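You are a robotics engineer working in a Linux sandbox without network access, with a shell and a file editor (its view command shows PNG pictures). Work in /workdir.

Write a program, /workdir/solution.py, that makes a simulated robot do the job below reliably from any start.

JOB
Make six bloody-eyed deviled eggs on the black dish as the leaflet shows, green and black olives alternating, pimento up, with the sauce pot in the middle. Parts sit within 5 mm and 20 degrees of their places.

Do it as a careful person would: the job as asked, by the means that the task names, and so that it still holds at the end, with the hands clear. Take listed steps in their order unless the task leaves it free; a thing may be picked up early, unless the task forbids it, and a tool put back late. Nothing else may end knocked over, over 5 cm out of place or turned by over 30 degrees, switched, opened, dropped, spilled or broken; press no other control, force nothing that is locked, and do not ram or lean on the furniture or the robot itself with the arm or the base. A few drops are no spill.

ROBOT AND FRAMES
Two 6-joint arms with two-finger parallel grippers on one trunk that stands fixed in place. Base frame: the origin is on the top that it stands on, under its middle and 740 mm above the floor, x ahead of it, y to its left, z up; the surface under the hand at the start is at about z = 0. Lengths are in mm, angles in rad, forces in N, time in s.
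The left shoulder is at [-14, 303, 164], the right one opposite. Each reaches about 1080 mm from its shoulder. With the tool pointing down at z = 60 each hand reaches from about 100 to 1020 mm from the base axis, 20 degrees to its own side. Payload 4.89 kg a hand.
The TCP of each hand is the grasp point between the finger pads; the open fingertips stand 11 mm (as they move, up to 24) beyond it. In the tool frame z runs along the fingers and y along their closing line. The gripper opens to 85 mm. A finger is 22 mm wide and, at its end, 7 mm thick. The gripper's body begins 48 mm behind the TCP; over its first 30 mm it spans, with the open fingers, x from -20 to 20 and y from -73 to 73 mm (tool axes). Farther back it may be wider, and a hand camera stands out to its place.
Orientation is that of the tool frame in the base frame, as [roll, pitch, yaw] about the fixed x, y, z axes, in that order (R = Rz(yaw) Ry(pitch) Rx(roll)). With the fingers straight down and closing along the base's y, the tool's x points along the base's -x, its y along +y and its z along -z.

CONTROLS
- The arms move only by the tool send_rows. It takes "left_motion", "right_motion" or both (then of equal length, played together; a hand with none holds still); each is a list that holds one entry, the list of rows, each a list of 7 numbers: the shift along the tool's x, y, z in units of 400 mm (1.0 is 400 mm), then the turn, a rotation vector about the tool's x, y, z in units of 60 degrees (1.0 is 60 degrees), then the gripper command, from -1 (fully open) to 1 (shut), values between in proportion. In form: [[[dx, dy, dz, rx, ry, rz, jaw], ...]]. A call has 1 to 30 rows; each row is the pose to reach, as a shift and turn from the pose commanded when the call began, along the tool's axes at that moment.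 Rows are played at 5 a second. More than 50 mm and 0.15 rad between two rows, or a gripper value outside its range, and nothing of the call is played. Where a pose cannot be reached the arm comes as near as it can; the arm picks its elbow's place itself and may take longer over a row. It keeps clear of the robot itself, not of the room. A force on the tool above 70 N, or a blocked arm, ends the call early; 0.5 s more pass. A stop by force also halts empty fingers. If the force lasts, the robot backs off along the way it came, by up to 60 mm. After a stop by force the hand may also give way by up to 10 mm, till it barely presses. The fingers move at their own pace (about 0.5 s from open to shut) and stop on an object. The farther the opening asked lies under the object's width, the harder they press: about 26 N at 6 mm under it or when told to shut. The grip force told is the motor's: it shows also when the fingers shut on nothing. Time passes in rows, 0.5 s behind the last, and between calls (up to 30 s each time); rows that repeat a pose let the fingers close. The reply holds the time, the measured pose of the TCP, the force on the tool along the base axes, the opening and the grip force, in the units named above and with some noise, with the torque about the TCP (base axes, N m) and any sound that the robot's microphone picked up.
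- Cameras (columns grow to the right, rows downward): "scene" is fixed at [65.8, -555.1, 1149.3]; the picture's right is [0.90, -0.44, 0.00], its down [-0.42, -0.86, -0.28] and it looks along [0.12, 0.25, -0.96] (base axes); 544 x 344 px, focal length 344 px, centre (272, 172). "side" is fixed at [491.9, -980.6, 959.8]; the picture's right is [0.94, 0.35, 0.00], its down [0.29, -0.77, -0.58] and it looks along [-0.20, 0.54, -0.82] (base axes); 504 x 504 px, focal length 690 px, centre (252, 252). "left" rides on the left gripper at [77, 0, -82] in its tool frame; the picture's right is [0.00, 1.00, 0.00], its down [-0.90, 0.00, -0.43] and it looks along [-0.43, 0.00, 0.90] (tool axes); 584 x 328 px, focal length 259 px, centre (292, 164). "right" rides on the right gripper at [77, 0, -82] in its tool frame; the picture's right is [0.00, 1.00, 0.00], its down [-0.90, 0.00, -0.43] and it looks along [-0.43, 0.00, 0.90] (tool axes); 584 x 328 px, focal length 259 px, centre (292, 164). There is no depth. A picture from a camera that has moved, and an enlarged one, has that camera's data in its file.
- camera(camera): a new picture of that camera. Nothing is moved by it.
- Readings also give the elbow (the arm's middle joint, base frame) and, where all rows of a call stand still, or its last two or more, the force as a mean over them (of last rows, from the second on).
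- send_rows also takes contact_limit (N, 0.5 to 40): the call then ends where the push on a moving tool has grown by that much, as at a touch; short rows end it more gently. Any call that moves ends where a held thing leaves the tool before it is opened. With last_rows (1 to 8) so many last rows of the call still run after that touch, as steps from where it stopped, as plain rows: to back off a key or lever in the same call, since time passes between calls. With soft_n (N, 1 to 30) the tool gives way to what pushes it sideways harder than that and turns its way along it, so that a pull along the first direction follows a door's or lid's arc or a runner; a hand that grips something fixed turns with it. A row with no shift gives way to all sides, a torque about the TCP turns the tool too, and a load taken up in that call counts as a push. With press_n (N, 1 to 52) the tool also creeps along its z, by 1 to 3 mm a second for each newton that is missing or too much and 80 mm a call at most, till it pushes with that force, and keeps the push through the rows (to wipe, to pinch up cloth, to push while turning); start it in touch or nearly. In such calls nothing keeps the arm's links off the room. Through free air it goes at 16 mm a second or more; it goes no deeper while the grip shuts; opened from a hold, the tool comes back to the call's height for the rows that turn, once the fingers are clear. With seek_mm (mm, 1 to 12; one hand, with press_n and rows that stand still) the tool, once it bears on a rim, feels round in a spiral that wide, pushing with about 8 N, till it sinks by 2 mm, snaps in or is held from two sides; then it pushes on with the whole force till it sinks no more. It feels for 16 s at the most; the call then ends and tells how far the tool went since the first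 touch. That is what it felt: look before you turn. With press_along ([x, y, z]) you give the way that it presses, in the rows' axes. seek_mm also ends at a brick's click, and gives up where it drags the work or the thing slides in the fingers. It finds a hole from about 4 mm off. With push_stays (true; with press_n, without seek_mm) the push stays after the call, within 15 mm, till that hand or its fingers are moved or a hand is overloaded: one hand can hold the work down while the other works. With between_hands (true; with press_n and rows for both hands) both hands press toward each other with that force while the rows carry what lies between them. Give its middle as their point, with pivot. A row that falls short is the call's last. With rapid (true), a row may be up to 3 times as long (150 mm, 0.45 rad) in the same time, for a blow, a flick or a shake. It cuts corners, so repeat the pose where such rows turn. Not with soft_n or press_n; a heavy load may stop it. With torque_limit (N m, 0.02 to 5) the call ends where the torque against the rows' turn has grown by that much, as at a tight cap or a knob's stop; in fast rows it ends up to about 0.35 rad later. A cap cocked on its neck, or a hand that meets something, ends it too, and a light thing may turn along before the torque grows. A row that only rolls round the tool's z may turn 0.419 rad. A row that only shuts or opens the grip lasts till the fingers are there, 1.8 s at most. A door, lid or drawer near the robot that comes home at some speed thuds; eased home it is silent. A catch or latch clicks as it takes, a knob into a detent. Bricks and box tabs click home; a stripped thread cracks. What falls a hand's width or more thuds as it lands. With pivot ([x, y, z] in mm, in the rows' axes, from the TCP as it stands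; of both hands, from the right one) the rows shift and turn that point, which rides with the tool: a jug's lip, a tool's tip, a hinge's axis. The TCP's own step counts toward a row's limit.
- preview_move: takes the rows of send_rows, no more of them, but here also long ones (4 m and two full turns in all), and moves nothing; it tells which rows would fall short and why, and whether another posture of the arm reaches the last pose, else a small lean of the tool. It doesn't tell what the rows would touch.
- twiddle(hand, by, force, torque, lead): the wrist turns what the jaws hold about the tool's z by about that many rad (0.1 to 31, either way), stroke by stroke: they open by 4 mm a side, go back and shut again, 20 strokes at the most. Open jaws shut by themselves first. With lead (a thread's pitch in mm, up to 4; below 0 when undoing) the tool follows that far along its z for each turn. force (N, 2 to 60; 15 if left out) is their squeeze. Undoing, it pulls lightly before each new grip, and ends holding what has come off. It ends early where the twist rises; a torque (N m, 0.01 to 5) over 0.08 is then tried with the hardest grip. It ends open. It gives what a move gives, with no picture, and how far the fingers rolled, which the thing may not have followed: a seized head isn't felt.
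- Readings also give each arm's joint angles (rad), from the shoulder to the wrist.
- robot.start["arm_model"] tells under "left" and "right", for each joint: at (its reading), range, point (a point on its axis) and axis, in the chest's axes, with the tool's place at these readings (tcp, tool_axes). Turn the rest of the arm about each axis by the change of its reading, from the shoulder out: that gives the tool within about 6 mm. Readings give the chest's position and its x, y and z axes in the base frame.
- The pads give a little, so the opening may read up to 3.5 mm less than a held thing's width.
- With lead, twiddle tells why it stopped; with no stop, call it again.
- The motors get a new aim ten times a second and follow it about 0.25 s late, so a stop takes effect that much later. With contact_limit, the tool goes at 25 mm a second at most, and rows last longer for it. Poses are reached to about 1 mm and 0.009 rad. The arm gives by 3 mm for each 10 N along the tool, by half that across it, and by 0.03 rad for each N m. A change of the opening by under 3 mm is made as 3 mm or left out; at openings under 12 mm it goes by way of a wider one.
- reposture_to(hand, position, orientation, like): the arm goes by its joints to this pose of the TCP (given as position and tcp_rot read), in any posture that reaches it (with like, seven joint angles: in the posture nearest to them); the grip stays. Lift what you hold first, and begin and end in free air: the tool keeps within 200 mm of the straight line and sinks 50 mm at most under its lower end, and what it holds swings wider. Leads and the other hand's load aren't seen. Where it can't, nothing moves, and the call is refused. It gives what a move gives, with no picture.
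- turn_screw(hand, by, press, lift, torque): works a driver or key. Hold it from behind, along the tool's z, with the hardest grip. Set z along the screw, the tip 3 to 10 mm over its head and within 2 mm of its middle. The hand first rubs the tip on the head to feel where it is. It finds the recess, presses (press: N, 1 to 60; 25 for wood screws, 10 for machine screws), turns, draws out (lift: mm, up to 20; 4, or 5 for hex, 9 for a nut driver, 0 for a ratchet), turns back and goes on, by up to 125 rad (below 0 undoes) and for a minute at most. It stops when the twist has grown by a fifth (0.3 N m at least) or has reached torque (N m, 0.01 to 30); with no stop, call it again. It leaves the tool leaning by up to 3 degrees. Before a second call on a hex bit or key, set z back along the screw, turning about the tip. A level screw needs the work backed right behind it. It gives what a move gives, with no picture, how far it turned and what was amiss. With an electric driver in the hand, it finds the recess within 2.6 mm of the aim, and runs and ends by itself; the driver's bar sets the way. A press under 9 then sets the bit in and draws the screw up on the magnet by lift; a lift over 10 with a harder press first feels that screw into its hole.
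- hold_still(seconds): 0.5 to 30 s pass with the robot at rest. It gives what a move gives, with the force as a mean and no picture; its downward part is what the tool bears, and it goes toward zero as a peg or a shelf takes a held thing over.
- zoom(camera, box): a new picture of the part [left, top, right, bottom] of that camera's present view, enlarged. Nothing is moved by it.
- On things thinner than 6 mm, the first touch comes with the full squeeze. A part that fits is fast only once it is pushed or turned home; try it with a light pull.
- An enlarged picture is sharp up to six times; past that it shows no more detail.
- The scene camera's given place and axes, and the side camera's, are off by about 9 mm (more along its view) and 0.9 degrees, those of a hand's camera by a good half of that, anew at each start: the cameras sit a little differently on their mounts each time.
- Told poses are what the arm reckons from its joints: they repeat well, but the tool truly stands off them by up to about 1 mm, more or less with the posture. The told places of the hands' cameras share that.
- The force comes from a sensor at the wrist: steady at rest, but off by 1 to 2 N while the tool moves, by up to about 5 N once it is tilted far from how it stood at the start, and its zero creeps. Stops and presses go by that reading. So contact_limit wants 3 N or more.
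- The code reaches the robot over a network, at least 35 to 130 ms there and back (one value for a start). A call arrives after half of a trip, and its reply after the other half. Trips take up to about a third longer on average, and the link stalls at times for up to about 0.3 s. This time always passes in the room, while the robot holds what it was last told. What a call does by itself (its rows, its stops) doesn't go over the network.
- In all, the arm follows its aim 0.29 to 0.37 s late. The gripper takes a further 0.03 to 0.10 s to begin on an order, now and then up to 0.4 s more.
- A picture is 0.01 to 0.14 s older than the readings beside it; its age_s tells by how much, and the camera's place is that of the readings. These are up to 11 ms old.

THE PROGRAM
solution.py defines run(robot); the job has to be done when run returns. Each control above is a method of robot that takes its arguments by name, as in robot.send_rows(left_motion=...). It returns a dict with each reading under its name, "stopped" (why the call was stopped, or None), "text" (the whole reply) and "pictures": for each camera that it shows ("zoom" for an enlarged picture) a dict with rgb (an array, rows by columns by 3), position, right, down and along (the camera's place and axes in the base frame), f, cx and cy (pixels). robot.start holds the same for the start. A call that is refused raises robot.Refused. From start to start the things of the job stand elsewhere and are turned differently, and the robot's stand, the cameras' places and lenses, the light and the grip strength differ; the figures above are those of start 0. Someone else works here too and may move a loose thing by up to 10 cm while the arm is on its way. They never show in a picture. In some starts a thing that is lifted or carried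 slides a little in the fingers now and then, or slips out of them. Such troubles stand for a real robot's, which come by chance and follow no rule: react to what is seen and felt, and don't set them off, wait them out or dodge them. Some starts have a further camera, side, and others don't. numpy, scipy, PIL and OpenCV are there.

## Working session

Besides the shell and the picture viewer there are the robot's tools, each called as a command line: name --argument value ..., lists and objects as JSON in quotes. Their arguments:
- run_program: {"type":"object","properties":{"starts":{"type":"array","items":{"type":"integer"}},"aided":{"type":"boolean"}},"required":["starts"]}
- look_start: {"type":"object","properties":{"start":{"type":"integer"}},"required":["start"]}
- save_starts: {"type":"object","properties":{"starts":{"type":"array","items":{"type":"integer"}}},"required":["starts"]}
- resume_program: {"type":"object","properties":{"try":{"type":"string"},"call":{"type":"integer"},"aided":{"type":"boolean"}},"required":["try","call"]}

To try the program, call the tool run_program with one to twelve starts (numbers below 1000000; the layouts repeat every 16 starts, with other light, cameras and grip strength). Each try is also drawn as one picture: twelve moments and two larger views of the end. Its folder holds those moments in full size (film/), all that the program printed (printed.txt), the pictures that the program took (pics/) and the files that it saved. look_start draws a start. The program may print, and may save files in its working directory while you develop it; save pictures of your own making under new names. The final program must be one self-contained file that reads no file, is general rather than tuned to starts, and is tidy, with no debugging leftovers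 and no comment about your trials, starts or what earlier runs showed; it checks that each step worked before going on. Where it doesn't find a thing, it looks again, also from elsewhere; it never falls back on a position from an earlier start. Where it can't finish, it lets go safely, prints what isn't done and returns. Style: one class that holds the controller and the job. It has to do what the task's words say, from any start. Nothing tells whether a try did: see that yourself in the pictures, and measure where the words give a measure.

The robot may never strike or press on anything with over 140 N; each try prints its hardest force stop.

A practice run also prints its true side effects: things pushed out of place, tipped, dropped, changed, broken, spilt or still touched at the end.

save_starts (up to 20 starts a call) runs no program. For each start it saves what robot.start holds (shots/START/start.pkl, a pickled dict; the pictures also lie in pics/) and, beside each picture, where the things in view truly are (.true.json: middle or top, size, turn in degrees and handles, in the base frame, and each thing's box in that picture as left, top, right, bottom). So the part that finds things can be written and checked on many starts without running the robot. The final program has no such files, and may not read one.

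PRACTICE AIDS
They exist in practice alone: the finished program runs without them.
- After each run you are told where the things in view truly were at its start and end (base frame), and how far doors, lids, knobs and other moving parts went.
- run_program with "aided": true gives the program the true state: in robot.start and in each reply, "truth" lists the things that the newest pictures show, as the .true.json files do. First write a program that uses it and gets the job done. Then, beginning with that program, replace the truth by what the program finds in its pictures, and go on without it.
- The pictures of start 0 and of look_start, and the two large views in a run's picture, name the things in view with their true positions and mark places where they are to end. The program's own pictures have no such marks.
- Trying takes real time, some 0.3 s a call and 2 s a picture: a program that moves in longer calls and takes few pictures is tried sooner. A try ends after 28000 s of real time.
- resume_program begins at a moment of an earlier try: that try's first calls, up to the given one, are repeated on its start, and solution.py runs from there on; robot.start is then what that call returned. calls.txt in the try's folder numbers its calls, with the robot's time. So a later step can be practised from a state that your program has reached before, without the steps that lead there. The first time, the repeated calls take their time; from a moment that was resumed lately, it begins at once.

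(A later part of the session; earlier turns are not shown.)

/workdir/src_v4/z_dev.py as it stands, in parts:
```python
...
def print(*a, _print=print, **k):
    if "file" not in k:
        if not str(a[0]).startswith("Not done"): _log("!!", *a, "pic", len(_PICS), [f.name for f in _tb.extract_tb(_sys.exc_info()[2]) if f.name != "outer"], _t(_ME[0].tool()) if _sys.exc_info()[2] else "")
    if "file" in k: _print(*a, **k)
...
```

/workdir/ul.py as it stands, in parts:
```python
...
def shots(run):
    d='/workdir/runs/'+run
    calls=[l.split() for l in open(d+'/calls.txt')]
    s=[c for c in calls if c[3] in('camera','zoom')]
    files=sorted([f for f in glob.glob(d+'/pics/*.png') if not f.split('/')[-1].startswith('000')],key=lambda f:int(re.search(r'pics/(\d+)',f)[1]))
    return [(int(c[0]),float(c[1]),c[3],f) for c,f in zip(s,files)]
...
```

```bash
cd /workdir; cat src/a_head.py src/c_things.py; cat src/y_tip.py src/z_dev.py; cat ul.py lib.py; cat build.sh
```

```text
"""Six bloody-eyed deviled eggs on the black dish, made with the right hand.

Lengths are in mm and angles in rad. A pose is a 4 x 4 matrix in the base frame. The frame of a
part lies in the middle of its top face, z up; that of an egg has x along its long axis.
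"""
import contextlib
import functools
import itertools
from collections import namedtuple
from types import SimpleNamespace

import cv2
import numpy as np
from scipy import ndimage
from scipy.optimize import least_squares
from scipy.spatial import cKDTree
from scipy.spatial.transform import Rotation

UP = np.array([0.0, 0.0, 1.0])


# ---------------------------------------------------------------------------- poses

def pose(position=(0, 0, 0), rotation=None):
    result = np.eye(4)
    result[:3, 3] = position
    if rotation is not None:
        result[:3, :3] = rotation
    return result


def shift(x=0.0, y=0.0, z=0.0):
    return pose((x, y, z))


def turn(x=0.0, y=0.0, z=0.0):
    return twist((0, 0, 0, x, y, z))


def twist(six):
    """The pose of a shift and a rotation vector."""
    return pose(six[:3], cv2.Rodrigues(np.array(six[3:], float))[0])


def untwist(frame):
    return np.r_[frame[:3, 3], Rotation.from_matrix(frame[:3, :3]).as_rotvec()]


def inverse(frame):
    return pose(-frame[:3, 3] @ frame[:3, :3], frame[:3, :3].T)


def carry(frame, points):
    return np.asarray(points, float) @ frame[:3, :3].T + frame[:3, 3]


def unit(vectors):
    return vectors / np.linalg.norm(vectors, axis=-1, keepdims=True)


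def heading(frame):
    return np.arctan2(frame[1, 0], frame[0, 0])


def slant(frame):
    """The angle between a frame's z and the vertical."""
    return np.arccos(np.clip(frame[2, 2], -1, 1))


def has_fallen(frame):
    return slant(frame) > 0.6


def levelled(frame):
    return pose(frame[:3, 3]) @ turn(z=heading(frame))


def gap(a, b):
    """The level distance between two poses."""
    return np.linalg.norm(a[:2, 3] - b[:2, 3])


def angle_between(a, b):
    return np.arccos(np.clip((np.sum(a[:3, :3] * b[:3, :3]) - 1) / 2, -1, 1))


def downward(yaw, lean):
    """A tool that points down. At yaw 0 its camera is on the -x side; a lean lifts that side."""
    return turn(z=yaw) @ turn(y=np.pi + lean)


def ramp(value, zero_at, one_at):
    return np.clip((value - zero_at) / (one_at - zero_at), 0, 1)


# ---------------------------------------------------------------------------- the things

def solid(profile, stretch=1.0):
    """Points on a body whose profile is given as pairs of radius and depth below its top."""
    return np.vstack([oval(stretch * r, r) - depth * UP for r, depth in profile])


EGG_BODY = solid([(6, 0), (15, 0), (21, 0), (20, 8), (12.6, 20)], 55 / 42)
YOLK_BODY = solid([(6, 0.1), (12.6, 0.2), (14.1, 3.5), (14.2, 8), (12, 14.5), (10.3, 18), (6.8, 21.5)])
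OLIVE_BODY = solid([(4, 0), (8.5, 0.1), (8.75, 3), (8.4, 7), (7.3, 11), (5.4, 13.7)])
POT_BODY = solid([(7, 0), (16, 0), (22.8, 0), (21, 12), (19.1, 24), (17.2, 36)])
EGG_RIM = [ring(24.6, 18.25, 0, "red", 1), ring(27, 20.5, 0, "red", -1, (-9, 0.1))]

# size: length, width and height. patterns: how it shows upright, then how it shows otherwise.
# least: the agreement that tells it from chance.
# rise: how far its top stands over that of what it sits in. The pads bear on it at contact below its
# top, their lowest corner reaches depth below it, and they shut by squeeze more than its width.
Kind = namedtuple("Kind", "name size body outlines patterns least rise contact depth squeeze")

EGG = Kind("egg half", (55, 42, 20), EGG_BODY,
           EGG_RIM + [ring(14.05, 14.05, 0, "light"), ring(8.45, 8.45, -8.5, "light", 0, (-9, 0.4), 24)],
           [Pattern("pink", [(25.8, 19.4)], [(19.5, 15), (32, 26)], 0.02, 2),
            Pattern("pink", [(25, 15)], [(5, 5), (34, 30)], 0.08, 2.5),
            Pattern("pink", [(21.5, 18.5)], [(5, 5), (34, 30)], 0.08, 2.5)],
           least=0.38, rise=13, contact=2, depth=10, squeeze=2.6)
YOLK = Kind("yolk", (29, 29, 22), YOLK_BODY,
            [ring(13, 13, 0, "light", count=24), ring(10.35, 10.35, 0, "light"),
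             ring(8.1, 8.1, -4.5, "light", 0, (-9, 0.2)), Outline(YOLK_BODY, None, "yellow", -1, 1)],
            [Pattern("amber", [(4, 4), (10.5, 10.5)], [(20, 20)], 0.15, 2),
             Pattern("amber", [(3, 3), (8, 8)], [(20, 20)], 0.12, 2)],
            least=0.38, rise=14, contact=4, depth=12, squeeze=2.4)
OLIVE = Kind("olive", (18, 18, 14), OLIVE_BODY,
             [ring(4.12, 4.12, 0, "ruddy", -1), Outline(OLIVE_BODY, None, "bright", 0, -8)],
             [Pattern("pink", [(1.5, 1.5)], [(7, 7), (11, 11)], 0.1, 1.2),
              Pattern("dark", [(2, 2), (5, 5)], [(13, 13)], 0.15, 1.5),
              Pattern("yellow", [(2, 2), (5, 5)], [(13, 13)], 0.15, 1.5)],
             least=0.68, rise=9, contact=2, depth=7.5, squeeze=1.8)
POT = Kind("sauce pot", (46, 46, 36), POT_BODY,
           [ring(23, 23, 0, "light"), ring(19.9, 19.9, 0, "light", 1),
            ring(19.6, 19.6, -6.2, "red", -1, (-9, -0.05)), Outline(POT_BODY, None, "light", 0, 1)],
           [Pattern("crimson", [(6, 6), (14, 14)], [(27, 27)], 0.12, 2.5),
            Pattern("light", [(5, 5), (13, 13)], [(33, 33)], 0.06, 2.5)],
           least=0.38, rise=29, contact=2, depth=18, squeeze=6)
KINDS = (EGG, YOLK, OLIVE, POT)

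DISH_RADIUS, DISH_TOP = 110, 15
DISH_PATTERN = Pattern("dark", [(103, 103)], [(117, 117)], 0.05, 3)
DISH_RIM = [ring(108.6, 108.6, 0, "light", 0, (-9, 0), 96), ring(109, 109, -12, "light", 0, (0.1, 9), 96)]
DISH_MIDDLE = [ring(21.4, 21.4, 0, "light")]
WELL = [ring(25.2, 19.3, 0, "light", count=32), ring(16.5, 12.6, -7, "light", 0, (-9, 0.7), 24)]
WELLS = [turn(z=k * np.pi / 3) @ shift(68) for k in range(6)]


def middle_of(kind, frame):
    return carry(frame, -kind.size[2] / 2 * UP)


def spin_slack(kind, angle):
    """The slack of a fit about a part's own axis; nothing tells how a round one is turned."""
    return angle if kind is EGG else 1e-3


def nearest(views, point, count):
    """The pictures that show a point largest."""
    showing = [view for view in views if visible(view, [point])[0]]
    return sorted(showing, key=lambda view: np.linalg.norm(view.camera[:3, 3] - point) / view.f)[:count]


def measure(views, kind, guess, enough):
    """The pose of a part near guess and the agreement there; it is level unless clearly not.

    Ever less likely ways to lie are tried till one agrees well enough.
    """
    spin, half = spin_slack(kind, 0.5), shift(z=kind.size[2] / 2)
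    flat, free = (6, 6, 6, 1e-3, 1e-3, spin), (6, 6, 6, 0.3, 0.3, spin)
    middle = pose(middle_of(kind, guess)) @ turn(z=heading(guess))
    attempt = functools.partial(best_fit, views, kind.outlines)
    starts = [pose(step) @ middle @ half for step in np.vstack([np.zeros(3), oval(3, 3, 6)])]
    level = attempt(starts, flat, enough)
    askew = attempt([guess, level[0]], free, enough)
    if level[1] <= enough:
        tips = np.vstack([oval(tip, tip, 8) for tip in ((0.4, 0.75) if kind is EGG else (0.4, 0.85, 1.33))])
        askew = attempt([middle @ turn(*tip) @ half for tip in tips], free, enough, askew)
        askew = attempt([askew[0] @ turn(*tip / 2) for tip in tips[:8:2]], free, enough, askew)
        over = attempt([middle @ turn(y=np.pi) @ half], flat, enough)
        askew = over if over[1] > askew[1] + 0.15 else askew
    level = attempt([levelled(askew[0])], flat, askew[1], level)
    return level if level[1] > askew[1] - 0.07 * (1 + has_fallen(askew[0])) else askew


def colour_of(views, kind, frame):
    """Tells green olives from black ones by their flesh; the other kinds come in one colour."""
    if kind is not OLIVE:
        return ""
    flesh, tints = middle_of(kind, frame) + 6 * UP + oval(6.3, 6.3), []
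    for view in nearest(views, frame[:3, 3], 8):
        _, green, blue = np.exp(sample(view.logs, project(view, flesh)) / LOG_SCALE).T
        tints.append(np.median((green - blue) / np.sqrt(green + blue)))
    return "green" if np.median(tints or [0]) > 3.2 else "black"


_COUNT = {}
_pick = DeviledEggMaker.pick
def _pick2(self, part, grip, views):
    _pick(self, part, grip, views)
    if has_fallen(part.pose): return
    n = _COUNT[part.kind.name] = _COUNT.get(part.kind.name, 0) + 1
    if n not in {"yolk": (2, 6), "olive": (1, 3, 6), "sauce pot": (1, 2), "egg half": ()}[part.kind.name]: return
    tool = self.tool(); c = (tool @ part.hold)[:3, 3]; obstacles = self.obstacles()
    for angle, up, yaw, sign in itertools.product((1.35, 1.15), (0, 20), (0, 0.8, -0.8, 1.6, -1.6, 2.4, -2.4), (1, -1)):
        goal = pose(c + up * UP) @ turn(z=yaw) @ turn(*(sign * angle * tool[:3, 1])) @ pose(-c) @ tool
        if clearance(goal, self.boxes(), obstacles, self.wall) > 12 and posture(shift(z=60) @ goal) and self.route(goal):
            self.travel(goal)
            self.held = None
            self.set_opening(grip.width + 11)
            self.held = part
            _log("SABOTAGE", part.kind.name, angle, up)
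            self.lose_hold()
DeviledEggMaker.pick = _pick2
_wrap("stand_up", lambda s, r: _log("STOOD", _p(s.loose[-1].pose), "pic", len(_PICS)))


# ---- development logging (not part of the final program)
import sys as _sys, time as _time, pickle as _pickle, traceback as _tb
np.set_printoptions(precision=2, suppress=True, linewidth=220)
_LOG = open("log.txt", "w"); _PICS = []; _PF = open("pics.pkl", "wb"); _ME = []
def _log(*a): print("[%5.1f]" % (_ME[0].reading["time"] if _ME else 0), *a, file=_LOG, flush=True)
def _p(T): return "(%.1f %.1f %.1f | yaw %.0f tilt %.1f)" % (*T[:3, 3], np.degrees(heading(T)), np.degrees(slant(T)))
def _t(T): return "(%.1f %.1f %.1f | yaw %.0f tilt %.0f)" % (*T[:3, 3], np.degrees(np.arctan2(-T[0, 1], T[1, 1])), 180 - np.degrees(slant(T)))
def _truth(kind, T):
    L = [t for t in (_ME[0].truth or []) if kind.name.split()[-1] in t["name"]]
    if not L: return ""
    c = carry(T, [0, 0, -kind.size[2] / 2]); t = min(L, key=lambda t: np.linalg.norm(c - t["centre"]))
    d = c - t["centre"]
    return "  TRUE err %s yaw %s tilt %s %s" % (np.round(d, 1), t["yaw"], t["tilt"], t["name"][:5]) if np.linalg.norm(d) < 25 else "  TRUE ?"
def _wrap(name, after=None, before=None):
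    inner = getattr(DeviledEggMaker, name, None)
    if inner is None: return
    def outer(self, *a, **k):
        if before: before(self, *a, **k)
        r = inner(self, *a, **k)
        if after: after(self, r, *a, **k)
        return r
    setattr(DeviledEggMaker, name, outer)
_fit, _FITS = fit, []
def fit(*a, **k):
    r = _fit(*a, **k); _FITS.append(r); del _FITS[:-30]; return r
_measure = measure
def measure(*a, **k):
    r = _measure(*a, **k); _FITS.append(r); return r
_solve = solve_mount
def solve_mount(s, p):
    r = _solve(s, p); _log("mount", len(s), untwist(r[0]) * [1, 1, 1, 57.3, 57.3, 57.3], "miss %.2f" % r[1]); return r
_make_view = make_view
def make_view(picture, tool, hidden):
    if _ME:
        _PICS.append(0); _pickle.dump(dict(picture, tool=tool, hidden=hidden, time=_ME[0].reading["time"], mount=_ME[0].mount, by=[f.name for f in _tb.extract_stack() if f.name not in ("outer", "picture", "make_view", "stereo_pair", "look_round")][-2:]), _PF); _PF.flush()
    return _make_view(picture, tool, hidden)
def print(*a, _print=print, **k):
    if "file" not in k:
        if not str(a[0]).startswith("Not done"): _log("!!", *a, "pic", len(_PICS), [f.name for f in _tb.extract_tb(_sys.exc_info()[2]) if f.name != "outer"], _t(_ME[0].tool()) if _sys.exc_info()[2] else "")
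    if "file" in k: _print(*a, **k)
def _after_play(s, r, path, *a, **k):
    s.truth = s.reading.get("truth") or s.truth
    if s.reading["stopped"] and not k: _log("  stopped:", s.reading["stopped"], _t(s.tool()))
    for line in s.reading["text"].splitlines():
        if any(w in line for w in ("sound", "heard", "thud", "click", "slid", "out of reach")): _log("  text:", line)
_wrap("play", _after_play)
def _parts(s, *a, **k):
    for p in s.loose: _log("   loose", p.kind.name, p.colour, _p(p.pose), _truth(p.kind, p.pose))
_wrap("take_stock", lambda s, r, *a, **k: (_parts(s), _log("cloud", len(s.cloud), "wall", s.wall, "cpu %.0f" % _time.process_time())))
_wrap("search", lambda s, r, *a, **k: _log("searched", _t(a[0]), "missing", [s.missing(k) for k in (EGG, YOLK, OLIVE, POT)], "last", [(p.kind.name, p.colour, _p(p.pose)) for p in s.loose[-1:]], "pic", len(_PICS)))
_wrap("find_dish", lambda s, r, *a, **k: _log("dish", _p(s.dish), "%.2f" % _FITS[-1][1], [(t["centre"], t["yaw"]) for t in s.truth or [] if "dish" in t["name"]]))
_wrap("examine", lambda s, r, p: _log("examine", p.kind.name, p.colour, _p(_FITS[-1][0]), "%.2f" % _FITS[-1][1], _truth(p.kind, p.pose), "pic", len(_PICS)))
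_wrap("lose_sight", None, lambda s, p, *a: _log("  lose_sight", _p(_FITS[-1][0]), "%.2f" % _FITS[-1][1], _truth(p.kind, p.pose), "pic", len(_PICS)))
_wrap("lose_hold", None, lambda s: _log("  lose_hold", _t(s.tool()), s.reading["stopped"], s.reading["right_opening"], s.reading["right_grasp_force"]))
_wrap("pick", None, lambda s, p, g, *a: _log("  grip", _t(p.pose @ g.tool), "w %.1f cost %.2f" % (g.width, g.cost), np.degrees(g.family[0]).round(), g.family[1]))
_wrap("lower", lambda s, r, *a, **k: _log("  lower short %.1f" % r, "STOP" if s.reading["stopped"] else "", _t(s.tool()), s.reading["right_opening"], s.reading["right_grasp_force"]) if s.reading["stopped"] or s.held else None)
_wrap("set_opening", lambda s, r, o: _log("    jaw %.1f" % o, s.reading["right_opening"], s.reading["right_grasp_force"]) if 0.7 < s.reading["right_grasp_force"] <= 2.9 else None)
_wrap("squeeze", lambda s, r, *a, **k: _log("  squeeze %.1f" % s.opening, s.reading["right_opening"], s.reading["right_grasp_force"], "last fit %.2f" % _FITS[-1][1]))
def _before_hold(s): s._h = s.held.hold.copy()
_wrap("check_hold", lambda s, r: _log("  hold %.2f" % _FITS[-1][1], untwist(pose(rotation=s._h[:3, :3]) @ inverse(s._h) @ inverse(s.tool()) @ _FITS[-1][0] @ pose(rotation=s._h[:3, :3].T)) * [1, 1, 1, 57.3, 57.3, 57.3], _truth(s.held.kind, s.tool() @ s.held.hold), "pic", len(_PICS)), _before_hold)
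_wrap("check_seat", lambda s, r, pl: _log("  seat", r is not None and _p(r), ["%.2f" % f[1] for f in _FITS[-2:]], "dish", _p(s.dish)))
_wrap("confirm", lambda s, r, pl, p: _log("  DONE %.2f" % _FITS[-1][1], _p(inverse(pl.frame) @ p.seat), _truth(p.kind, p.pose), "pic", len(_PICS)))
_bf = best_fit
def best_fit(*a, **k):
    r = _bf(*a, **k); _FITS.append(r); return r
_wrap("inspect", lambda s, r: _log("INSPECTED", ["%.2f" % a for a in _MEAS[-7:]], "pic", len(_PICS)))
_MEAS = []
_m2 = measure
def measure(*a, **k):
    r = _m2(*a, **k); _MEAS.append(r[1]); return r
def run(robot):
    job = DeviledEggMaker(robot); job.truth = robot.start.get("truth"); _ME.append(job)
    try: job.make()
    except Exception: _tb.print_exc(file=_LOG); _LOG.flush(); raise
    finally:
        _sys.stdout.write("placed %d setbacks %d\n" % (sum(bool(p.part) for p in job.places), open("log.txt").read().count("!!")))
        import resource; _log("END cpu %.0f" % _time.process_time(), "rss", resource.getrusage(0).ru_maxrss // 1024)
        _pickle.dump(dict(cloud=job.cloud, dish=job.dish), open("data.pkl", "wb"))
"""pictures of an unaided run as views"""
from lib import *
import json,re,glob
from PIL import Image
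def shots(run):
    d='/workdir/runs/'+run
    calls=[l.split() for l in open(d+'/calls.txt')]
    s=[c for c in calls if c[3] in('camera','zoom')]
    files=sorted([f for f in glob.glob(d+'/pics/*.png') if not f.split('/')[-1].startswith('000')],key=lambda f:int(re.search(r'pics/(\d+)',f)[1]))
    return [(int(c[0]),float(c[1]),c[3],f) for c,f in zip(s,files)]
def uview(f):
    J=json.load(open(f[:-3]+'json')); J['rgb']=np.array(Image.open(f).convert('RGB'))
    v=mount_view(make_view(J,pose(),[]),pose()); v.rgb=J['rgb']; return v
import glob,pickle,time,sys
for f in sorted(glob.glob('/workdir/src/[a-e]_*.py')): exec(compile(open(f).read(),f,'exec'))
from dev import mosaic
np.set_printoptions(precision=2,suppress=True,linewidth=200)
def data(run):
    import os
    f=f'/workdir/runs/{run}/data.pkl'; D=pickle.load(open(f,'rb')) if os.path.exists(f) else {}
    if 'pics' not in D:
        D['pics']=[]; f=open(f'/workdir/runs/{run}/pics.pkl','rb')
        try:
            while 1: D['pics'].append(pickle.load(f))
        except Exception: pass
    return D
def tile(v,T,lines=(),mm=30,size=260,gain=1):
    u=project(v,T[:3,3]); r=mm*v.f/np.linalg.norm(v.camera[:3,3]-T[:3,3]); k=size/(2*r)
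    M=np.array([[k,0,size/2-k*u[0]],[0,k,size/2-k*u[1]]])
    im=cv2.warpAffine(np.clip(v.rgb*float(gain),0,255).astype(np.uint8),M,(size,size),flags=cv2.INTER_CUBIC)
    for l in lines:
        for q in project(v,carry(T,l.points)): cv2.circle(im,tuple(np.round(M@np.r_[q,1]).astype(int)),1,(0,255,255),-1)
    return im
def view(D,i):
    p=D['pics'][i]; v=mount_view(make_view(p,p['tool'],p['hidden']),D['pics'][-1]['mount']); v.rgb=p['rgb']; return v
def P(T): return "(%.1f %.1f %.1f | yaw %.1f tilt %.1f)" % (*T[:3, 3], np.degrees(heading(T)), np.degrees(slant(T)))
def heightmap(cloud):
    H=np.full((200,280),0.); i=((cloud[:,0]+150)/5).round().astype(int); j=((cloud[:,1]+950)/5).round().astype(int); ok=(i>=0)&(i<200)&(j>=0)&(j<280)
    np.maximum.at(H,(i[ok],j[ok]),cloud[ok,2])
    im=cv2.applyColorMap((np.sqrt(np.clip(H,0,400)/400)*255).astype(np.uint8),cv2.COLORMAP_TURBO)[...,::-1].copy(); im[H<=0]=0
    im[10::20,::2]=60; im[::2,10::20]=60
    return cv2.resize(im,None,fx=2,fy=2,interpolation=0)[::-1,::-1]
def draw(v,lines,T,gain=1):
    im=np.clip(v.rgb*float(gain),0,255).astype(np.uint8)
    for l in lines:
        for u in project(v,carry(T,l.points)): cv2.circle(im,tuple(np.round(u*16).astype(int)),12,(0,255,255),-1,cv2.LINE_AA,4)
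    return im
#!/bin/bash
cd /workdir
cat src/[a-e]_*.py > solution.py
[ "$1" = final ] || cat src/z_dev.py >> solution.py
[ -f "src/y_$1.py" ] && cat "src/y_$1.py" >> solution.py
python -m py_compile solution.py && wc -l solution.py
```

```bash
cd /workdir; python t_sheet.py 035; cat t_sheet.py; ls; ls tries 2>/dev/null | tail -20
```

```text
import sys,glob,json,re,numpy as np,cv2
from PIL import Image, ImageDraw
DISH={0:(373,-308),1:(362,-116),2:(286,-174),3:(297,-159),4:(341,-346),5:(341,-159),6:(264,-367),7:(339,-117),8:(198,-125),9:(257,-309),10:(347,-109),11:(321,-403),12:(380,-259),13:(324,-311),14:(324,-323),15:(260,-351)}
ims=[]
for d in sorted(glob.glob(f'runs/{sys.argv[1]}_*')):
    s=int(d.split('start')[1]); c=np.r_[{5020:(337,-241)}.get(s,DISH[s%16]),44.]
    best=None
    for f in sorted(glob.glob(d+'/pics/*_right.png'),key=lambda f:int(re.search(r'(\d+)_right',f)[1]))[-4:]:
        J=json.load(open(f[:-3]+'json')); J=J.get('camera',J)
        R=np.array([J['right'],J['down'],J['along']]); p=np.array(J['position'])
        up=(p-c)[2]/np.linalg.norm(p-c)
        if best is None or up>best[0]: best=(up,f,J,R,p)
    _,f,J,R,p=best; N=380; k=230/N
    K=np.array([[J['f'],0,J['cx']-.5],[0,J['f'],J['cy']-.5],[0,0,1]]) if 'f' in J else None
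    G=np.c_[(0,-k,0),(-k,0,0),c+(115,115,0)-p]
    im=cv2.warpPerspective(np.array(Image.open(f).convert('RGB')),K@R@G,(N,N),flags=cv2.INTER_CUBIC|cv2.WARP_INVERSE_MAP)
    im=(255*(im/255.)**0.75).astype(np.uint8)
    t=Image.fromarray(im); ImageDraw.Draw(t).text((4,4),str(s),fill=(255,255,255)); ims.append(t)
S=Image.new('RGB',(N*4,N*((len(ims)+3)//4)))
for k,t in enumerate(ims): S.paste(t,(N*(k%4),N*(k//4)))
S.save('view/a.png')
__pycache__
build.sh
cals.pkl
dev.py
ed1.py
explore_base.py
final_v1.py
final_v2.py
kin.py
lib.py
lint.py
log.txt
old_collect.py
pics
runs
sheet.py
shots
show.sh
solution.py
src
src_v1
src_v2
src_v3
src_v4
start0
sub.py
t1.py
t2.py
t3.py
t_a.py
t_b.py
t_c.py
t_cal.py
t_col.py
t_d.py
t_disc.py
t_done.py
t_e.py
t_fing.py
t_geo.py
t_h2.py
t_h3.py
t_h4.py
t_hold.py
t_model.py
t_p.py
t_pot.py
t_q.py
t_reg.py
t_self.py
t_self2.py
t_self3.py
t_self4.py
t_self5.py
t_self6.py
t_sheet.py
t_sift.py
t_spot.py
t_stereo.py
t_tilt.py
t_tint.py
t_tr.py
t_tr2.py
t_tr3.py
t_v.py
t_wall.py
t_x.py
ul.py
view
```

View /workdir/view/a.png

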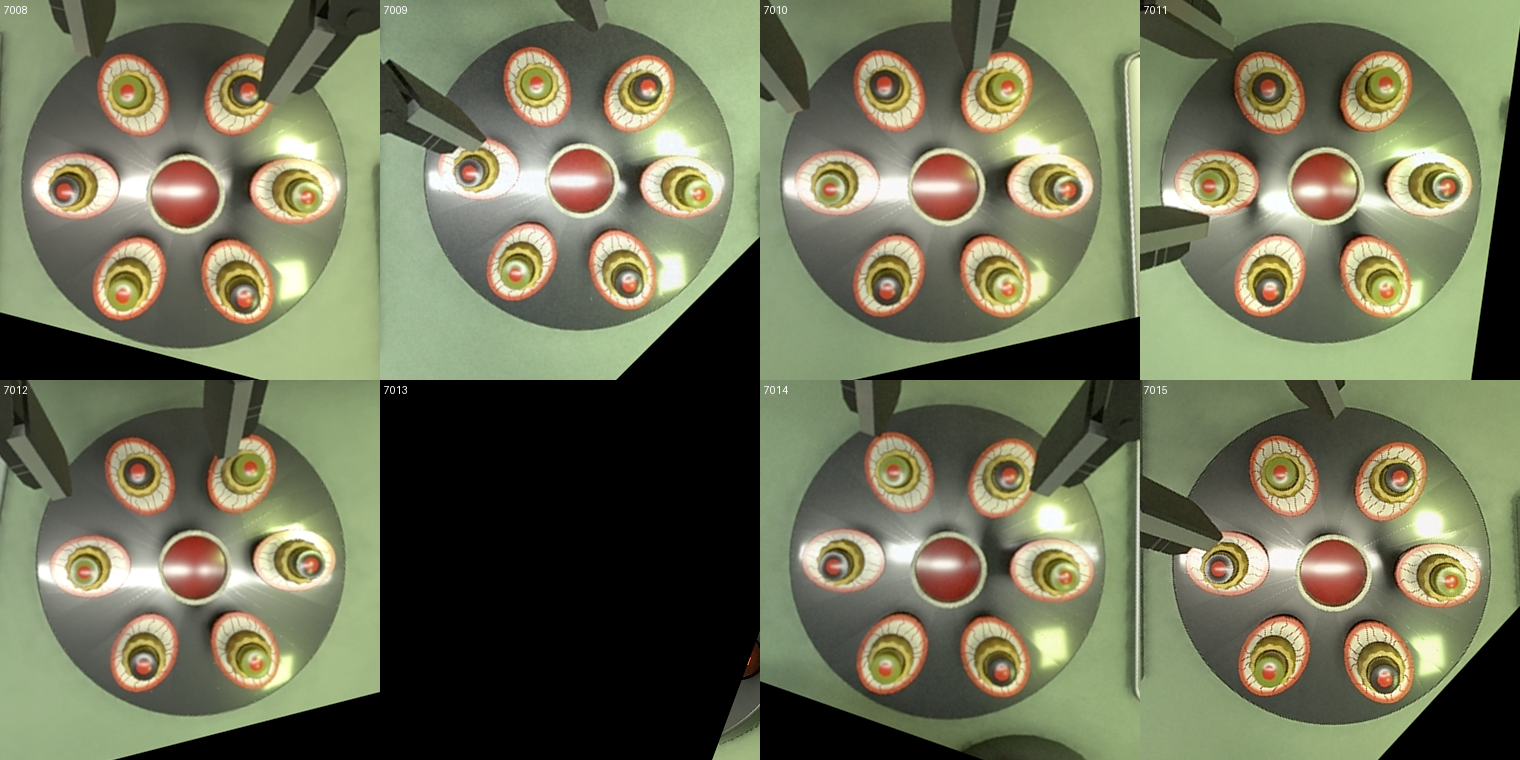

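```bash
cd /workdir; cat src/b_vision.py
```

```text
# ---------------------------------------------------------------------------- pictures

LOG_SCALE = 8192

# The channels in which things show, from the logarithms of red / green, of green / blue and of light.
CHANNELS = {
    "red": lambda red, yellow, light: red,
    "yellow": lambda red, yellow, light: yellow,
    "light": lambda red, yellow, light: light,
    "bright": lambda red, yellow, light: np.exp(light / 2) / 5,
    "ruddy": lambda red, yellow, light: np.expm1(red) * np.exp(light + (yellow - red) / 3) / 100,
    "pink": lambda red, yellow, light: np.clip(red, -0.05, 0.6),
    "crimson": lambda red, yellow, light: np.clip(red - 0.6 * yellow, -0.1, 0.5),
    "amber": lambda red, yellow, light: np.clip(
        yellow + np.minimum(red, 0.1) - 2 * np.maximum(red - 0.25, 0), 0.2, 1),
    "dark": lambda red, yellow, light: 2 * np.clip(red, -0.2, 0) - light,
}


def make_view(picture, tool, hidden):
    """A hand camera's picture. hidden: convex bodies in the tool frame that block the sight."""
    told = pose(picture["position"], np.c_[picture["right"], picture["down"], picture["along"]])
    smooth = cv2.GaussianBlur(np.asarray(picture["rgb"], np.float32), (0, 0), 0.6)
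    return SimpleNamespace(
        logs=(LOG_SCALE * np.log(smooth + 10)).astype(np.uint16), told=told, camera=told, tool=tool,
        hidden=hidden, free=None, f=picture["f"], size=smooth.shape[1::-1],
        centre=np.array([picture["cx"], picture["cy"]]) - 0.5)


def mount_view(view, mount):
    """Corrects the camera's place by its mounting error and marks the pixels that see the room."""
    view.camera = view.told @ mount
    view.free = np.full(view.size[::-1], 255, np.uint8)
    for body in view.hidden:
        outline = np.round(project(view, carry(view.tool, body))).astype(np.int32)
        cv2.fillConvexPoly(view.free, cv2.convexHull(outline), 0)
    return view


def lens(view):
    return np.array([[view.f, 0, view.centre[0]], [0, view.f, view.centre[1]], [0, 0, 1]])


def project(view, points):
    local = carry(inverse(view.camera), points)
    return local[..., :2] / np.maximum(local[..., 2:], 1) * view.f + view.centre


def sample(image, pixels, border=cv2.BORDER_REPLICATE):
    flat = np.clip(pixels, -9999, 9999).astype(np.float32).reshape(len(pixels), -1, 2)
    values = cv2.remap(image, flat, None, cv2.INTER_LINEAR, borderMode=border)
    return values.reshape(pixels.shape[:-1] + image.shape[2:])


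def in_channel(logs, channel):
    red, green, blue = np.moveaxis(logs.astype(np.float32) / LOG_SCALE, -1, 0)
    return CHANNELS[channel](red - green, green - blue, (red + green + blue) / 3)


def tone(view, channel, points):
    """A channel's values where the picture shows points."""
    return in_channel(sample(view.logs, project(view, points)), channel)


def visible(view, points):
    return sample(view.free, project(view, points), cv2.BORDER_CONSTANT) == 255


# An outline is an edge of a thing: its points, its outward normals, the colour channel that shows
# it, the sign of the step outwards (0: either), and the slopes of the line of sight towards the
# normal between which it can be seen. Without normals it is the silhouette of a convex body, and its
# limit is the height down to which it stands free when upright.
Outline = namedtuple("Outline", "points normals channel sign limits")


def ring(a, b, z, channel, sign=0, slopes=(-9, 9), count=48):
    angles = np.linspace(0, 2 * np.pi, count, endpoint=False)
    cos, sin = np.cos(angles), np.sin(angles)
    return Outline(np.c_[a * cos, b * sin, np.full(count, z)],
                   unit(np.c_[b * cos, a * sin, np.zeros(count)]), channel, sign, slopes)


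def moved(outlines, frame):
    return [line._replace(points=carry(frame, line.points), normals=line.normals @ frame[:3, :3].T)
            for line in outlines]


LEAST_STEP = {"light": 0.05, "bright": 0.05, "red": 0.08, "yellow": 0.1, "ruddy": 0.1}


def silhouette(view, body, frame):
    """Evenly spaced points round a convex body as a view shows it, and the edge's way at each."""
    pixels = project(view, carry(frame, body)).astype(np.float32)
    loop = cv2.convexHull(pixels, clockwise=True, returnPoints=False).ravel()
    loop = np.r_[loop, loop[0]]
    arc = np.r_[0, np.cumsum(np.linalg.norm(np.diff(pixels[loop], axis=0), axis=1))]
    points = np.column_stack([np.interp(np.arange(64) * arc[-1] / 64, arc, axis) for axis in body[loop].T])
    return points, unit(np.roll(points, -1, axis=0) - np.roll(points, 1, axis=0) + 1e-9)


def facing(view, line, frame):
    """The points of an outline that a view has on an edge, and the edge's way at each of them."""
    if line.normals is not None:
        points, along = line.points, np.cross(UP, line.normals)
        back = carry(inverse(frame), view.camera[:3, 3]) - points
        slope = np.sum(back * line.normals, axis=1) / np.maximum(back[:, 2], 1e-6)
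        seen = unit(back)[:, 2] > (0.5 if has_fallen(frame) else 0.15)
        seen &= (slope > line.limits[0]) & (slope < line.limits[1])
    else:
        points, along = silhouette(view, line.points, frame)
        seen = has_fallen(frame) | (points[:, 2] > line.limits)
    seen &= visible(view, carry(frame, points))
    return points[seen], along[seen] @ frame[:3, :3].T


def trace(view, line, frame, reach):
    """Seeks the picture's edge near each point of an outline that is in sight.

    Gives for each point: itself, the way across the edge, how far that way the edge lies, whether
    there is one, and the size of a pixel there.
    """
    own, along = facing(view, line, frame)
    if not len(own):
        return np.zeros((0, 9))
    points = carry(frame, own)
    back = view.camera[:3, 3] - points
    across = unit(np.cross(along, back))
    pixel = max(np.mean(-back @ view.camera[:3, 2]) / view.f, 0.15)
    reach = max(reach, 1.5 * pixel)
    steps = np.arange(-int(reach / pixel) - 4, int(reach / pixel) + 5) * pixel
    comb = (points[:, None, None] + steps[:, None, None] * across[:, None, None]
            + np.array([-1.5, 0, 1.5])[:, None] * pixel * along[:, None, None])
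    profile = tone(view, line.channel, comb).mean(axis=2)
    step = 3.5 * ndimage.gaussian_filter1d(profile, 1.1, axis=1, order=1, mode="nearest")
    step = line.sign * step if line.sign else np.abs(step)
    before, here, after = step[:, 2:-4], step[:, 3:-3], step[:, 4:-2]
    peak = (here >= before) & (here > after) & (here > LEAST_STEP[line.channel])
    merit = peak * np.sqrt(np.abs(here)) * np.exp(-(steps[3:-3] / reach) ** 2)
    best = np.arange(len(merit)), merit.argmax(axis=1)
    bend = np.maximum(2 * here[best] - before[best] - after[best], 1e-6)
    offset = steps[3:-3][best[1]] + pixel * np.clip((after - before)[best] / (2 * bend), -1, 1)
    return np.c_[own, across, offset, peak[best], np.full(len(offset), pixel)]


def agreement(edges):
    """The share of traced points whose edge lies where the outline says."""
    if len(edges) < 12:
        return 0.0
    return np.mean((edges[:, 7] > 0) & (np.abs(edges[:, 6]) < 0.35 + 0.6 * edges[:, 8]))


def trace_all(views, outlines, frame, reach):
    edges = [trace(view, line, frame, reach) for view in views for line in outlines]
    return np.vstack(edges or [np.zeros((0, 9))])


def fit(views, outlines, start, slack, reaches=(4, 3, 2, 1.2, 1)):
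    """Moves a thing from start till its outlines lie on the pictures' edges.

    slack: how far it may plausibly be off along and about its own axes.
    Gives the pose and the agreement there, which is nil if the fit has run away or nothing can lie so.
    """
    frame, stiffness = start, np.diag(1 / np.square(slack))
    for reach in reaches:
        edges = trace_all(views, outlines, frame, reach)
        edges = edges[edges[:, 7] > 0]
        points, across = edges[:, :3], edges[:, 3:6]
        goal = np.sum(carry(frame, points) * across, axis=1) + edges[:, 6]
        for tolerance in (reach, 0.6 * reach, 0.35 * reach, 0.25 * reach):
            error = goal - np.sum(carry(frame, points) * across, axis=1)
            local = across @ frame[:3, :3]
            slopes = np.c_[local, np.cross(points, local)]
            weights = 2 / (1 + (error / np.maximum(tolerance, edges[:, 8])) ** 2) ** 2
            strain = untwist(inverse(frame) @ start)
            frame = frame @ twist(np.linalg.solve(
                slopes.T * weights @ slopes + stiffness,
                slopes.T @ (weights * error) + stiffness @ strain))
    if 1.7 < slant(frame) < 3.1 or np.linalg.norm((frame - start)[:3, 3]) > 6 + 2 * slack[0]:
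        return start, 0.0
    return frame, agreement(trace_all(views, outlines, frame, 1.5))


def best_fit(views, outlines, starts, slack, enough, best=(None, -1)):
    """The best of the fits from several starts; it ends early at one that agrees well enough."""
    for start in starts:
        if best[1] > enough:
            break
        best = max(best, fit(views, outlines, start, slack, (6, 4, 3, 2, 1.2, 1)), key=lambda found: found[1])
    return best


# A pattern is a thing's colour seen from above: the channel, the half axes of ovals on which it is
# high and of those on which it is low, the least contrast between them, and the cell of the search.
Pattern = namedtuple("Pattern", "channel high low least cell")


@functools.lru_cache(maxsize=None)
def oval(a, b, count=32):
    return ring(a, b, 0, None, count=count).points


def contrast(view, pattern, frame):
    """How well a pattern shows at a pose; None where most of it is out of sight."""
    levels = []
    for size in pattern.high + pattern.low:
        points = carry(frame, oval(*size))
        seen = visible(view, points)
        if seen.mean() < 0.55:
            return None
        values = tone(view, pattern.channel, points[seen])
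        levels.append(np.percentile(values, 30 if size in pattern.high else 70))
    return min(levels[:len(pattern.high)]) - max(levels[len(pattern.high):])


def plan_view(view, channel, corner, shape, cell):
    """A channel laid out on a level grid that begins at corner, and which of its cells are seen."""
    grid = np.c_[(0, cell, 0), (cell, 0, 0), corner - view.camera[:3, 3]]
    warp = functools.partial(cv2.warpPerspective, M=lens(view) @ view.camera[:3, :3].T @ grid,
                             dsize=shape[::-1], flags=cv2.INTER_LINEAR | cv2.WARP_INVERSE_MAP)
    return warp(in_channel(view.logs, channel)), warp(view.free) == 255


def spot(view, pattern, z, middle, reach):
    """The places within reach of middle where one picture shows a pattern: [(contrast, pose)]."""
    half = int(max(max(pattern.low)) / pattern.cell) + 2
    margin = reach + half * pattern.cell
    under = view.camera[:2, 3] + 0.5 * view.camera[:2, 2] * view.camera[2, 3]
    low = np.maximum(np.subtract(middle, margin), under - 1.4 * view.camera[2, 3])
    high = np.minimum(np.add(middle, margin), under + 1.4 * view.camera[2, 3])
    if np.any(high - low < 2 * half * pattern.cell):
        return []
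    shape = tuple(((high - low) / pattern.cell).astype(int).tolist())
    image, seen = plan_view(view, pattern.channel, np.r_[low, z], shape, pattern.cell)
    if not seen.any():
        return []
    image[~seen] = np.median(image[seen])

    def response(yaw):
        kernel = np.zeros((2 * half + 1, 2 * half + 1), np.float32)
        for sizes, sign in ((pattern.high, 1), (pattern.low, -1)):
            for size in sizes:
                cells = np.round(carry(turn(z=yaw), oval(*size, 96))[:, :2] / pattern.cell)
                np.add.at(kernel, tuple(cells.astype(int).T + half), sign / 96 / len(sizes))
        return cv2.filter2D(image, -1, kernel, borderType=cv2.BORDER_REPLICATE)

    is_round = all(a == b for a, b in pattern.high)
    yaws = np.arange(1 if is_round else 8) * np.pi / 8
    scores = np.array([response(yaw) for yaw in yaws])
    score = cv2.GaussianBlur(scores.max(axis=0), (0, 0), 0.8)
    peaks = score == cv2.dilate(score, np.ones((half, half), np.uint8))
    found = []
    for i, j in zip(*np.nonzero(peaks & (score > pattern.least))):
        frame = shift(*(low + pattern.cell * np.array([i, j])), z) @ turn(z=yaws[scores[:, i, j].argmax()])
        if np.linalg.norm(frame[:2, 3] - middle) < reach:
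            found.append((contrast(view, pattern, frame) or 0, frame))
    return [(value, frame) for value, frame in found if value > pattern.least]


def sight(views, pattern, z, middle, reach):
    """The things that show a pattern in two or more pictures, best first: [(weight, pose)].

    Their height comes from where the lines of sight meet.
    """
    spots = [(value, k, frame) for k, view in enumerate(views)
             for value, frame in spot(view, pattern, z, middle, reach)]
    spots.sort(key=lambda entry: -entry[0])
    things = []
    while spots:
        first = spots[0][2]
        near = [gap(frame, first) < 10 + 2 * pattern.cell for _, _, frame in spots]
        group = {k: (value, frame) for (value, k, frame), close in zip(spots[::-1], near[::-1]) if close}
        spots = [entry for entry, close in zip(spots, near) if not close]
        if len(group) < 2:
            continue
        normal, goal = 1e-3 * np.outer(UP, UP), 1e-3 * z * UP
        for k, (_, frame) in group.items():
            ray = unit(frame[:3, 3] - views[k].camera[:3, 3])
            normal = normal + np.eye(3) - np.outer(ray, ray)
            goal = goal + frame[:3, 3] - ray * (ray @ frame[:3, 3])
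        things.append((sum(value for value, _ in group.values()),
                       pose(np.linalg.solve(normal, goal), first[:3, :3])))
    return sorted(things, key=lambda thing: -thing[0])


def singly(pairs):
    return [view for pair in pairs for view in pair]


def stereo_points(first, second):
    """The points that two pictures agree on; the second is taken to the right of the first."""
    baseline = second.camera[:3, 3] - first.camera[:3, 3]
    right = unit(baseline)
    down = unit(np.cross(first.camera[:3, 2], right))
    common = pose(first.camera[:3, 3], np.c_[right, down, np.cross(right, down)])
    size, most = first.size, 112
    images, free, slopes = [], [], []
    for view in (first, second):
        warp = lens(first) @ common[:3, :3].T @ view.camera[:3, :3] @ np.linalg.inv(lens(view))
        image = cv2.convertScaleAbs(np.exp(view.logs.astype(np.float32) / LOG_SCALE) - 10)
        image = cv2.warpPerspective(image, warp, size, borderMode=cv2.BORDER_REPLICATE)
        images.append(cv2.copyMakeBorder(image, 0, 0, most, 0, cv2.BORDER_CONSTANT))
        free.append(cv2.warpPerspective(cv2.erode(view.free, np.ones((9, 9))), warp, size))
        grey = np.log(cv2.cvtColor(image, cv2.COLOR_RGB2GRAY).astype(np.float32) + 20)
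        slopes.append(cv2.Sobel(grey, -1, 1, 0) / 8)
    matcher = cv2.StereoSGBM_create(0, most, 5, P1=600, P2=4000, disp12MaxDiff=1, uniquenessRatio=12,
                                    speckleWindowSize=60, speckleRange=1, mode=cv2.STEREO_SGBM_MODE_HH4)
    disparity = matcher.compute(*images)[:, most:] / 16
    v, u = np.indices(disparity.shape)
    partner = np.dstack([u - disparity, v])
    here, there = slopes[0], sample(slopes[1], partner)
    both, own, other = (cv2.blur(product, (7, 7)) for product in (here * there, here ** 2, there ** 2))
    good = (disparity > 8) & (np.abs(here) > 0.02) & (both > 0.8 * np.sqrt(np.abs(own * other)))
    good &= (free[0] == 255) & (sample(free[1], partner) == 255) & (partner[..., 0] > 4)
    rays = np.c_[u[good], v[good], np.ones(good.sum())] @ np.linalg.inv(lens(first)).T
    return carry(common, rays * (first.f * np.linalg.norm(baseline) / disparity[good])[:, None])


def standing_points(pair):
    """The points of a stereo pair that surely lie above the table and the flat things on it."""
    points = stereo_points(*pair)
    first, second = (view.camera[:3, 3] for view in pair)
    blur = np.sum((points - first) ** 2, axis=1) / (pair[0].f * np.linalg.norm(second - first))
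    points = points[(points[:, 2] > 13 + 0.5 * blur) & (points[:, 2] < 400)]
    return points[cKDTree(points).query_ball_point(points, 6, return_length=True) >= 4]


def columns(clouds):
    """Points that fill the room under what two of the clouds, or a wide patch of one, show."""
    trees = [cKDTree(cloud) for cloud in clouds]
    kept = [np.zeros((0, 3))]
    for cloud in filter(len, clouds):
        witnesses = sum(np.isfinite(tree.query(cloud, distance_upper_bound=8)[0]) for tree in trees)
        cells = tuple(((cloud - cloud.min(axis=0)) // 12).astype(int).T)
        filled = np.zeros(np.max(cells, axis=1) + 1, bool)
        filled[cells] = True
        patches = ndimage.label(filled, np.ones((3, 3, 3)))[0]
        wide = np.bincount(patches.ravel())[patches[cells]] > 40
        kept.append(cloud[(witnesses > 1) | wide & (cloud[:, 2] > 45)])
    tops = {}
    for x, y, z in sorted(np.vstack(kept).tolist(), key=lambda point: point[2]):
        cell = 5 if z < 60 else 10
        tops[round(x / cell) * cell, round(y / cell) * cell] = z
    return np.reshape([(x, y, z) for (x, y), top in tops.items()
                       for z in np.arange(top, 0, -12 - top / 20)], (-1, 3))


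def solve_mount(sightings, places):
    """The camera's mounting error that lets the lines of sight to each thing meet.

    sightings: (view, the thing's number, its pixel). Gives the mount and the typical miss in mm.
    """
    def misses(unknown):
        mount, points = twist(unknown[:6]), unknown[6:].reshape(-1, 3)
        result = []
        for view, number, pixel in sightings:
            local = carry(inverse(view.told @ mount), points[number])
            result.append(local[:2] - local[2] * (pixel - view.centre) / view.f)
        return np.concatenate(result)

    start = np.r_[np.zeros(6), np.ravel(places)]
    spread = np.r_[5, 5, 5, 0.01, 0.01, 0.01, np.full(len(start) - 6, 20)]
    best = least_squares(lambda unknown: np.r_[misses(unknown) / 0.25, (unknown - start) / spread],
                         start, x_scale=spread, loss="cauchy", f_scale=2, max_nfev=40).x
    return twist(best[:6]), np.median(np.abs(misses(best)))
```

```bash
cd /workdir; ls runs/035_start7013; cat runs/035_start7013/printed.txt | head -40; sed -n 255,300p runs/035_start7013/calls.txt | cut -c1-150; cat > t_f1.py <<'E'
from ul import *
S=shots('035_start7013')
for s in S:
    if 255<s[0]<310: print(s)
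E
python t_f1.py
```

```text
calls.txt
film
film.png
pics
printed.txt
solution.py
Setback: the yolk slipped out
Setback: the yolk cannot be gripped
Setback: the yolk cannot be gripped
Setback: the yolk cannot be gripped
Setback: the yolk cannot be gripped
Setback: the yolk cannot be gripped
Setback: the yolk cannot be gripped
Setback: the yolk cannot be gripped
Setback: the yolk cannot be gripped
Setback: the yolk cannot be gripped
Setback: the yolk cannot be gripped
Setback: the yolk cannot be gripped
Setback: the yolk cannot be gripped
Setback: the yolk cannot be gripped
Setback: the yolk cannot be gripped
Setback: the yolk cannot be gripped
Setback: the yolk cannot be gripped
Setback: the yolk cannot be gripped
Setback: the yolk cannot be gripped
Setback: the yolk cannot be gripped
Setback: the yolk cannot be gripped
Setback: the yolk cannot be gripped
Setback: the yolk cannot be gripped
Setback: the yolk cannot be gripped
Not done: a place lacks its yolk
Not done: a place lacks its yolk
Not done: a place lacks its yolk
Not done: a place lacks its yolk
Not done: a place lacks its yolk
Not done: a place lacks its green olive
Not done: a place lacks its green olive
Not done: a place lacks its green olive
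Not done: a place lacks its black olive
Not done: a place lacks its black olive
Not done: a place lacks its black olive
Not done: a place lacks its sauce pot
255 383.8 s send_rows
256 383.9 s camera
257 385.3 s send_rows
258 385.4 s camera
259 387.1 s send_rows
260 387.2 s camera
261 388.5 s send_rows
262 388.6 s camera
263 392.9 s send_rows
264 393.0 s zoom
265 394.3 s send_rows
266 396.2 s send_rows
267 398.3 s send_rows
268 400.1 s send_rows
269 401.2 s send_rows
270 402.9 s send_rows
271 403.0 s camera
272 404.3 s send_rows
273 404.4 s camera
274 406.1 s send_rows
275 406.2 s camera
276 407.5 s send_rows
277 407.6 s camera
278 410.7 s send_rows
279 410.8 s camera
280 412.1 s send_rows
281 412.2 s camera
282 415.5 s send_rows
283 415.6 s camera
284 416.9 s send_rows
285 417.0 s camera
286 421.4 s send_rows
287 422.7 s send_rows
288 422.8 s camera
289 424.1 s send_rows
290 424.2 s camera
291 425.9 s send_rows
292 426.0 s camera
293 427.3 s send_rows
294 427.4 s camera
295 429.6 s send_rows
296 429.7 s camera
297 431.0 s send_rows
298 431.1 s camera
299 433.4 s send_rows
300 433.5 s camera
(256, 383.9, 'camera', '/workdir/runs/035_start7013/pics/288_right.png')
(258, 385.4, 'camera', '/workdir/runs/035_start7013/pics/290_right.png')
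(260, 387.2, 'camera', '/workdir/runs/035_start7013/pics/292_right.png')
(262, 388.6, 'camera', '/workdir/runs/035_start7013/pics/295_right.png')
(264, 393.0, 'zoom', '/workdir/runs/035_start7013/pics/297_zoom.png')
(271, 403.0, 'camera', '/workdir/runs/035_start7013/pics/304_right.png')
(273, 404.4, 'camera', '/workdir/runs/035_start7013/pics/306_right.png')
(275, 406.2, 'camera', '/workdir/runs/035_start7013/pics/308_right.png')
(277, 407.6, 'camera', '/workdir/runs/035_start7013/pics/310_right.png')
(279, 410.8, 'camera', '/workdir/runs/035_start7013/pics/313_right.png')
(281, 412.2, 'camera', '/workdir/runs/035_start7013/pics/315_right.png')
(283, 415.6, 'camera', '/workdir/runs/035_start7013/pics/317_right.png')
(285, 417.0, 'camera', '/workdir/runs/035_start7013/pics/319_right.png')
(288, 422.8, 'camera', '/workdir/runs/035_start7013/pics/322_right.png')
(290, 424.2, 'camera', '/workdir/runs/035_start7013/pics/324_right.png')
(292, 426.0, 'camera', '/workdir/runs/035_start7013/pics/326_right.png')
(294, 427.4, 'camera', '/workdir/runs/035_start7013/pics/328_right.png')
(296, 429.7, 'camera', '/workdir/runs/035_start7013/pics/330_right.png')
(298, 431.1, 'camera', '/workdir/runs/035_start7013/pics/332_right.png')
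(300, 433.5, 'camera', '/workdir/runs/035_start7013/pics/335_right.png')
(302, 435.1, 'camera', '/workdir/runs/035_start7013/pics/337_right.png')
(305, 439.6, 'camera', '/workdir/runs/035_start7013/pics/340_right.png')
(307, 441.0, 'camera', '/workdir/runs/035_start7013/pics/342_right.png')
(309, 443.0, 'camera', '/workdir/runs/035_start7013/pics/344_right.png')
```

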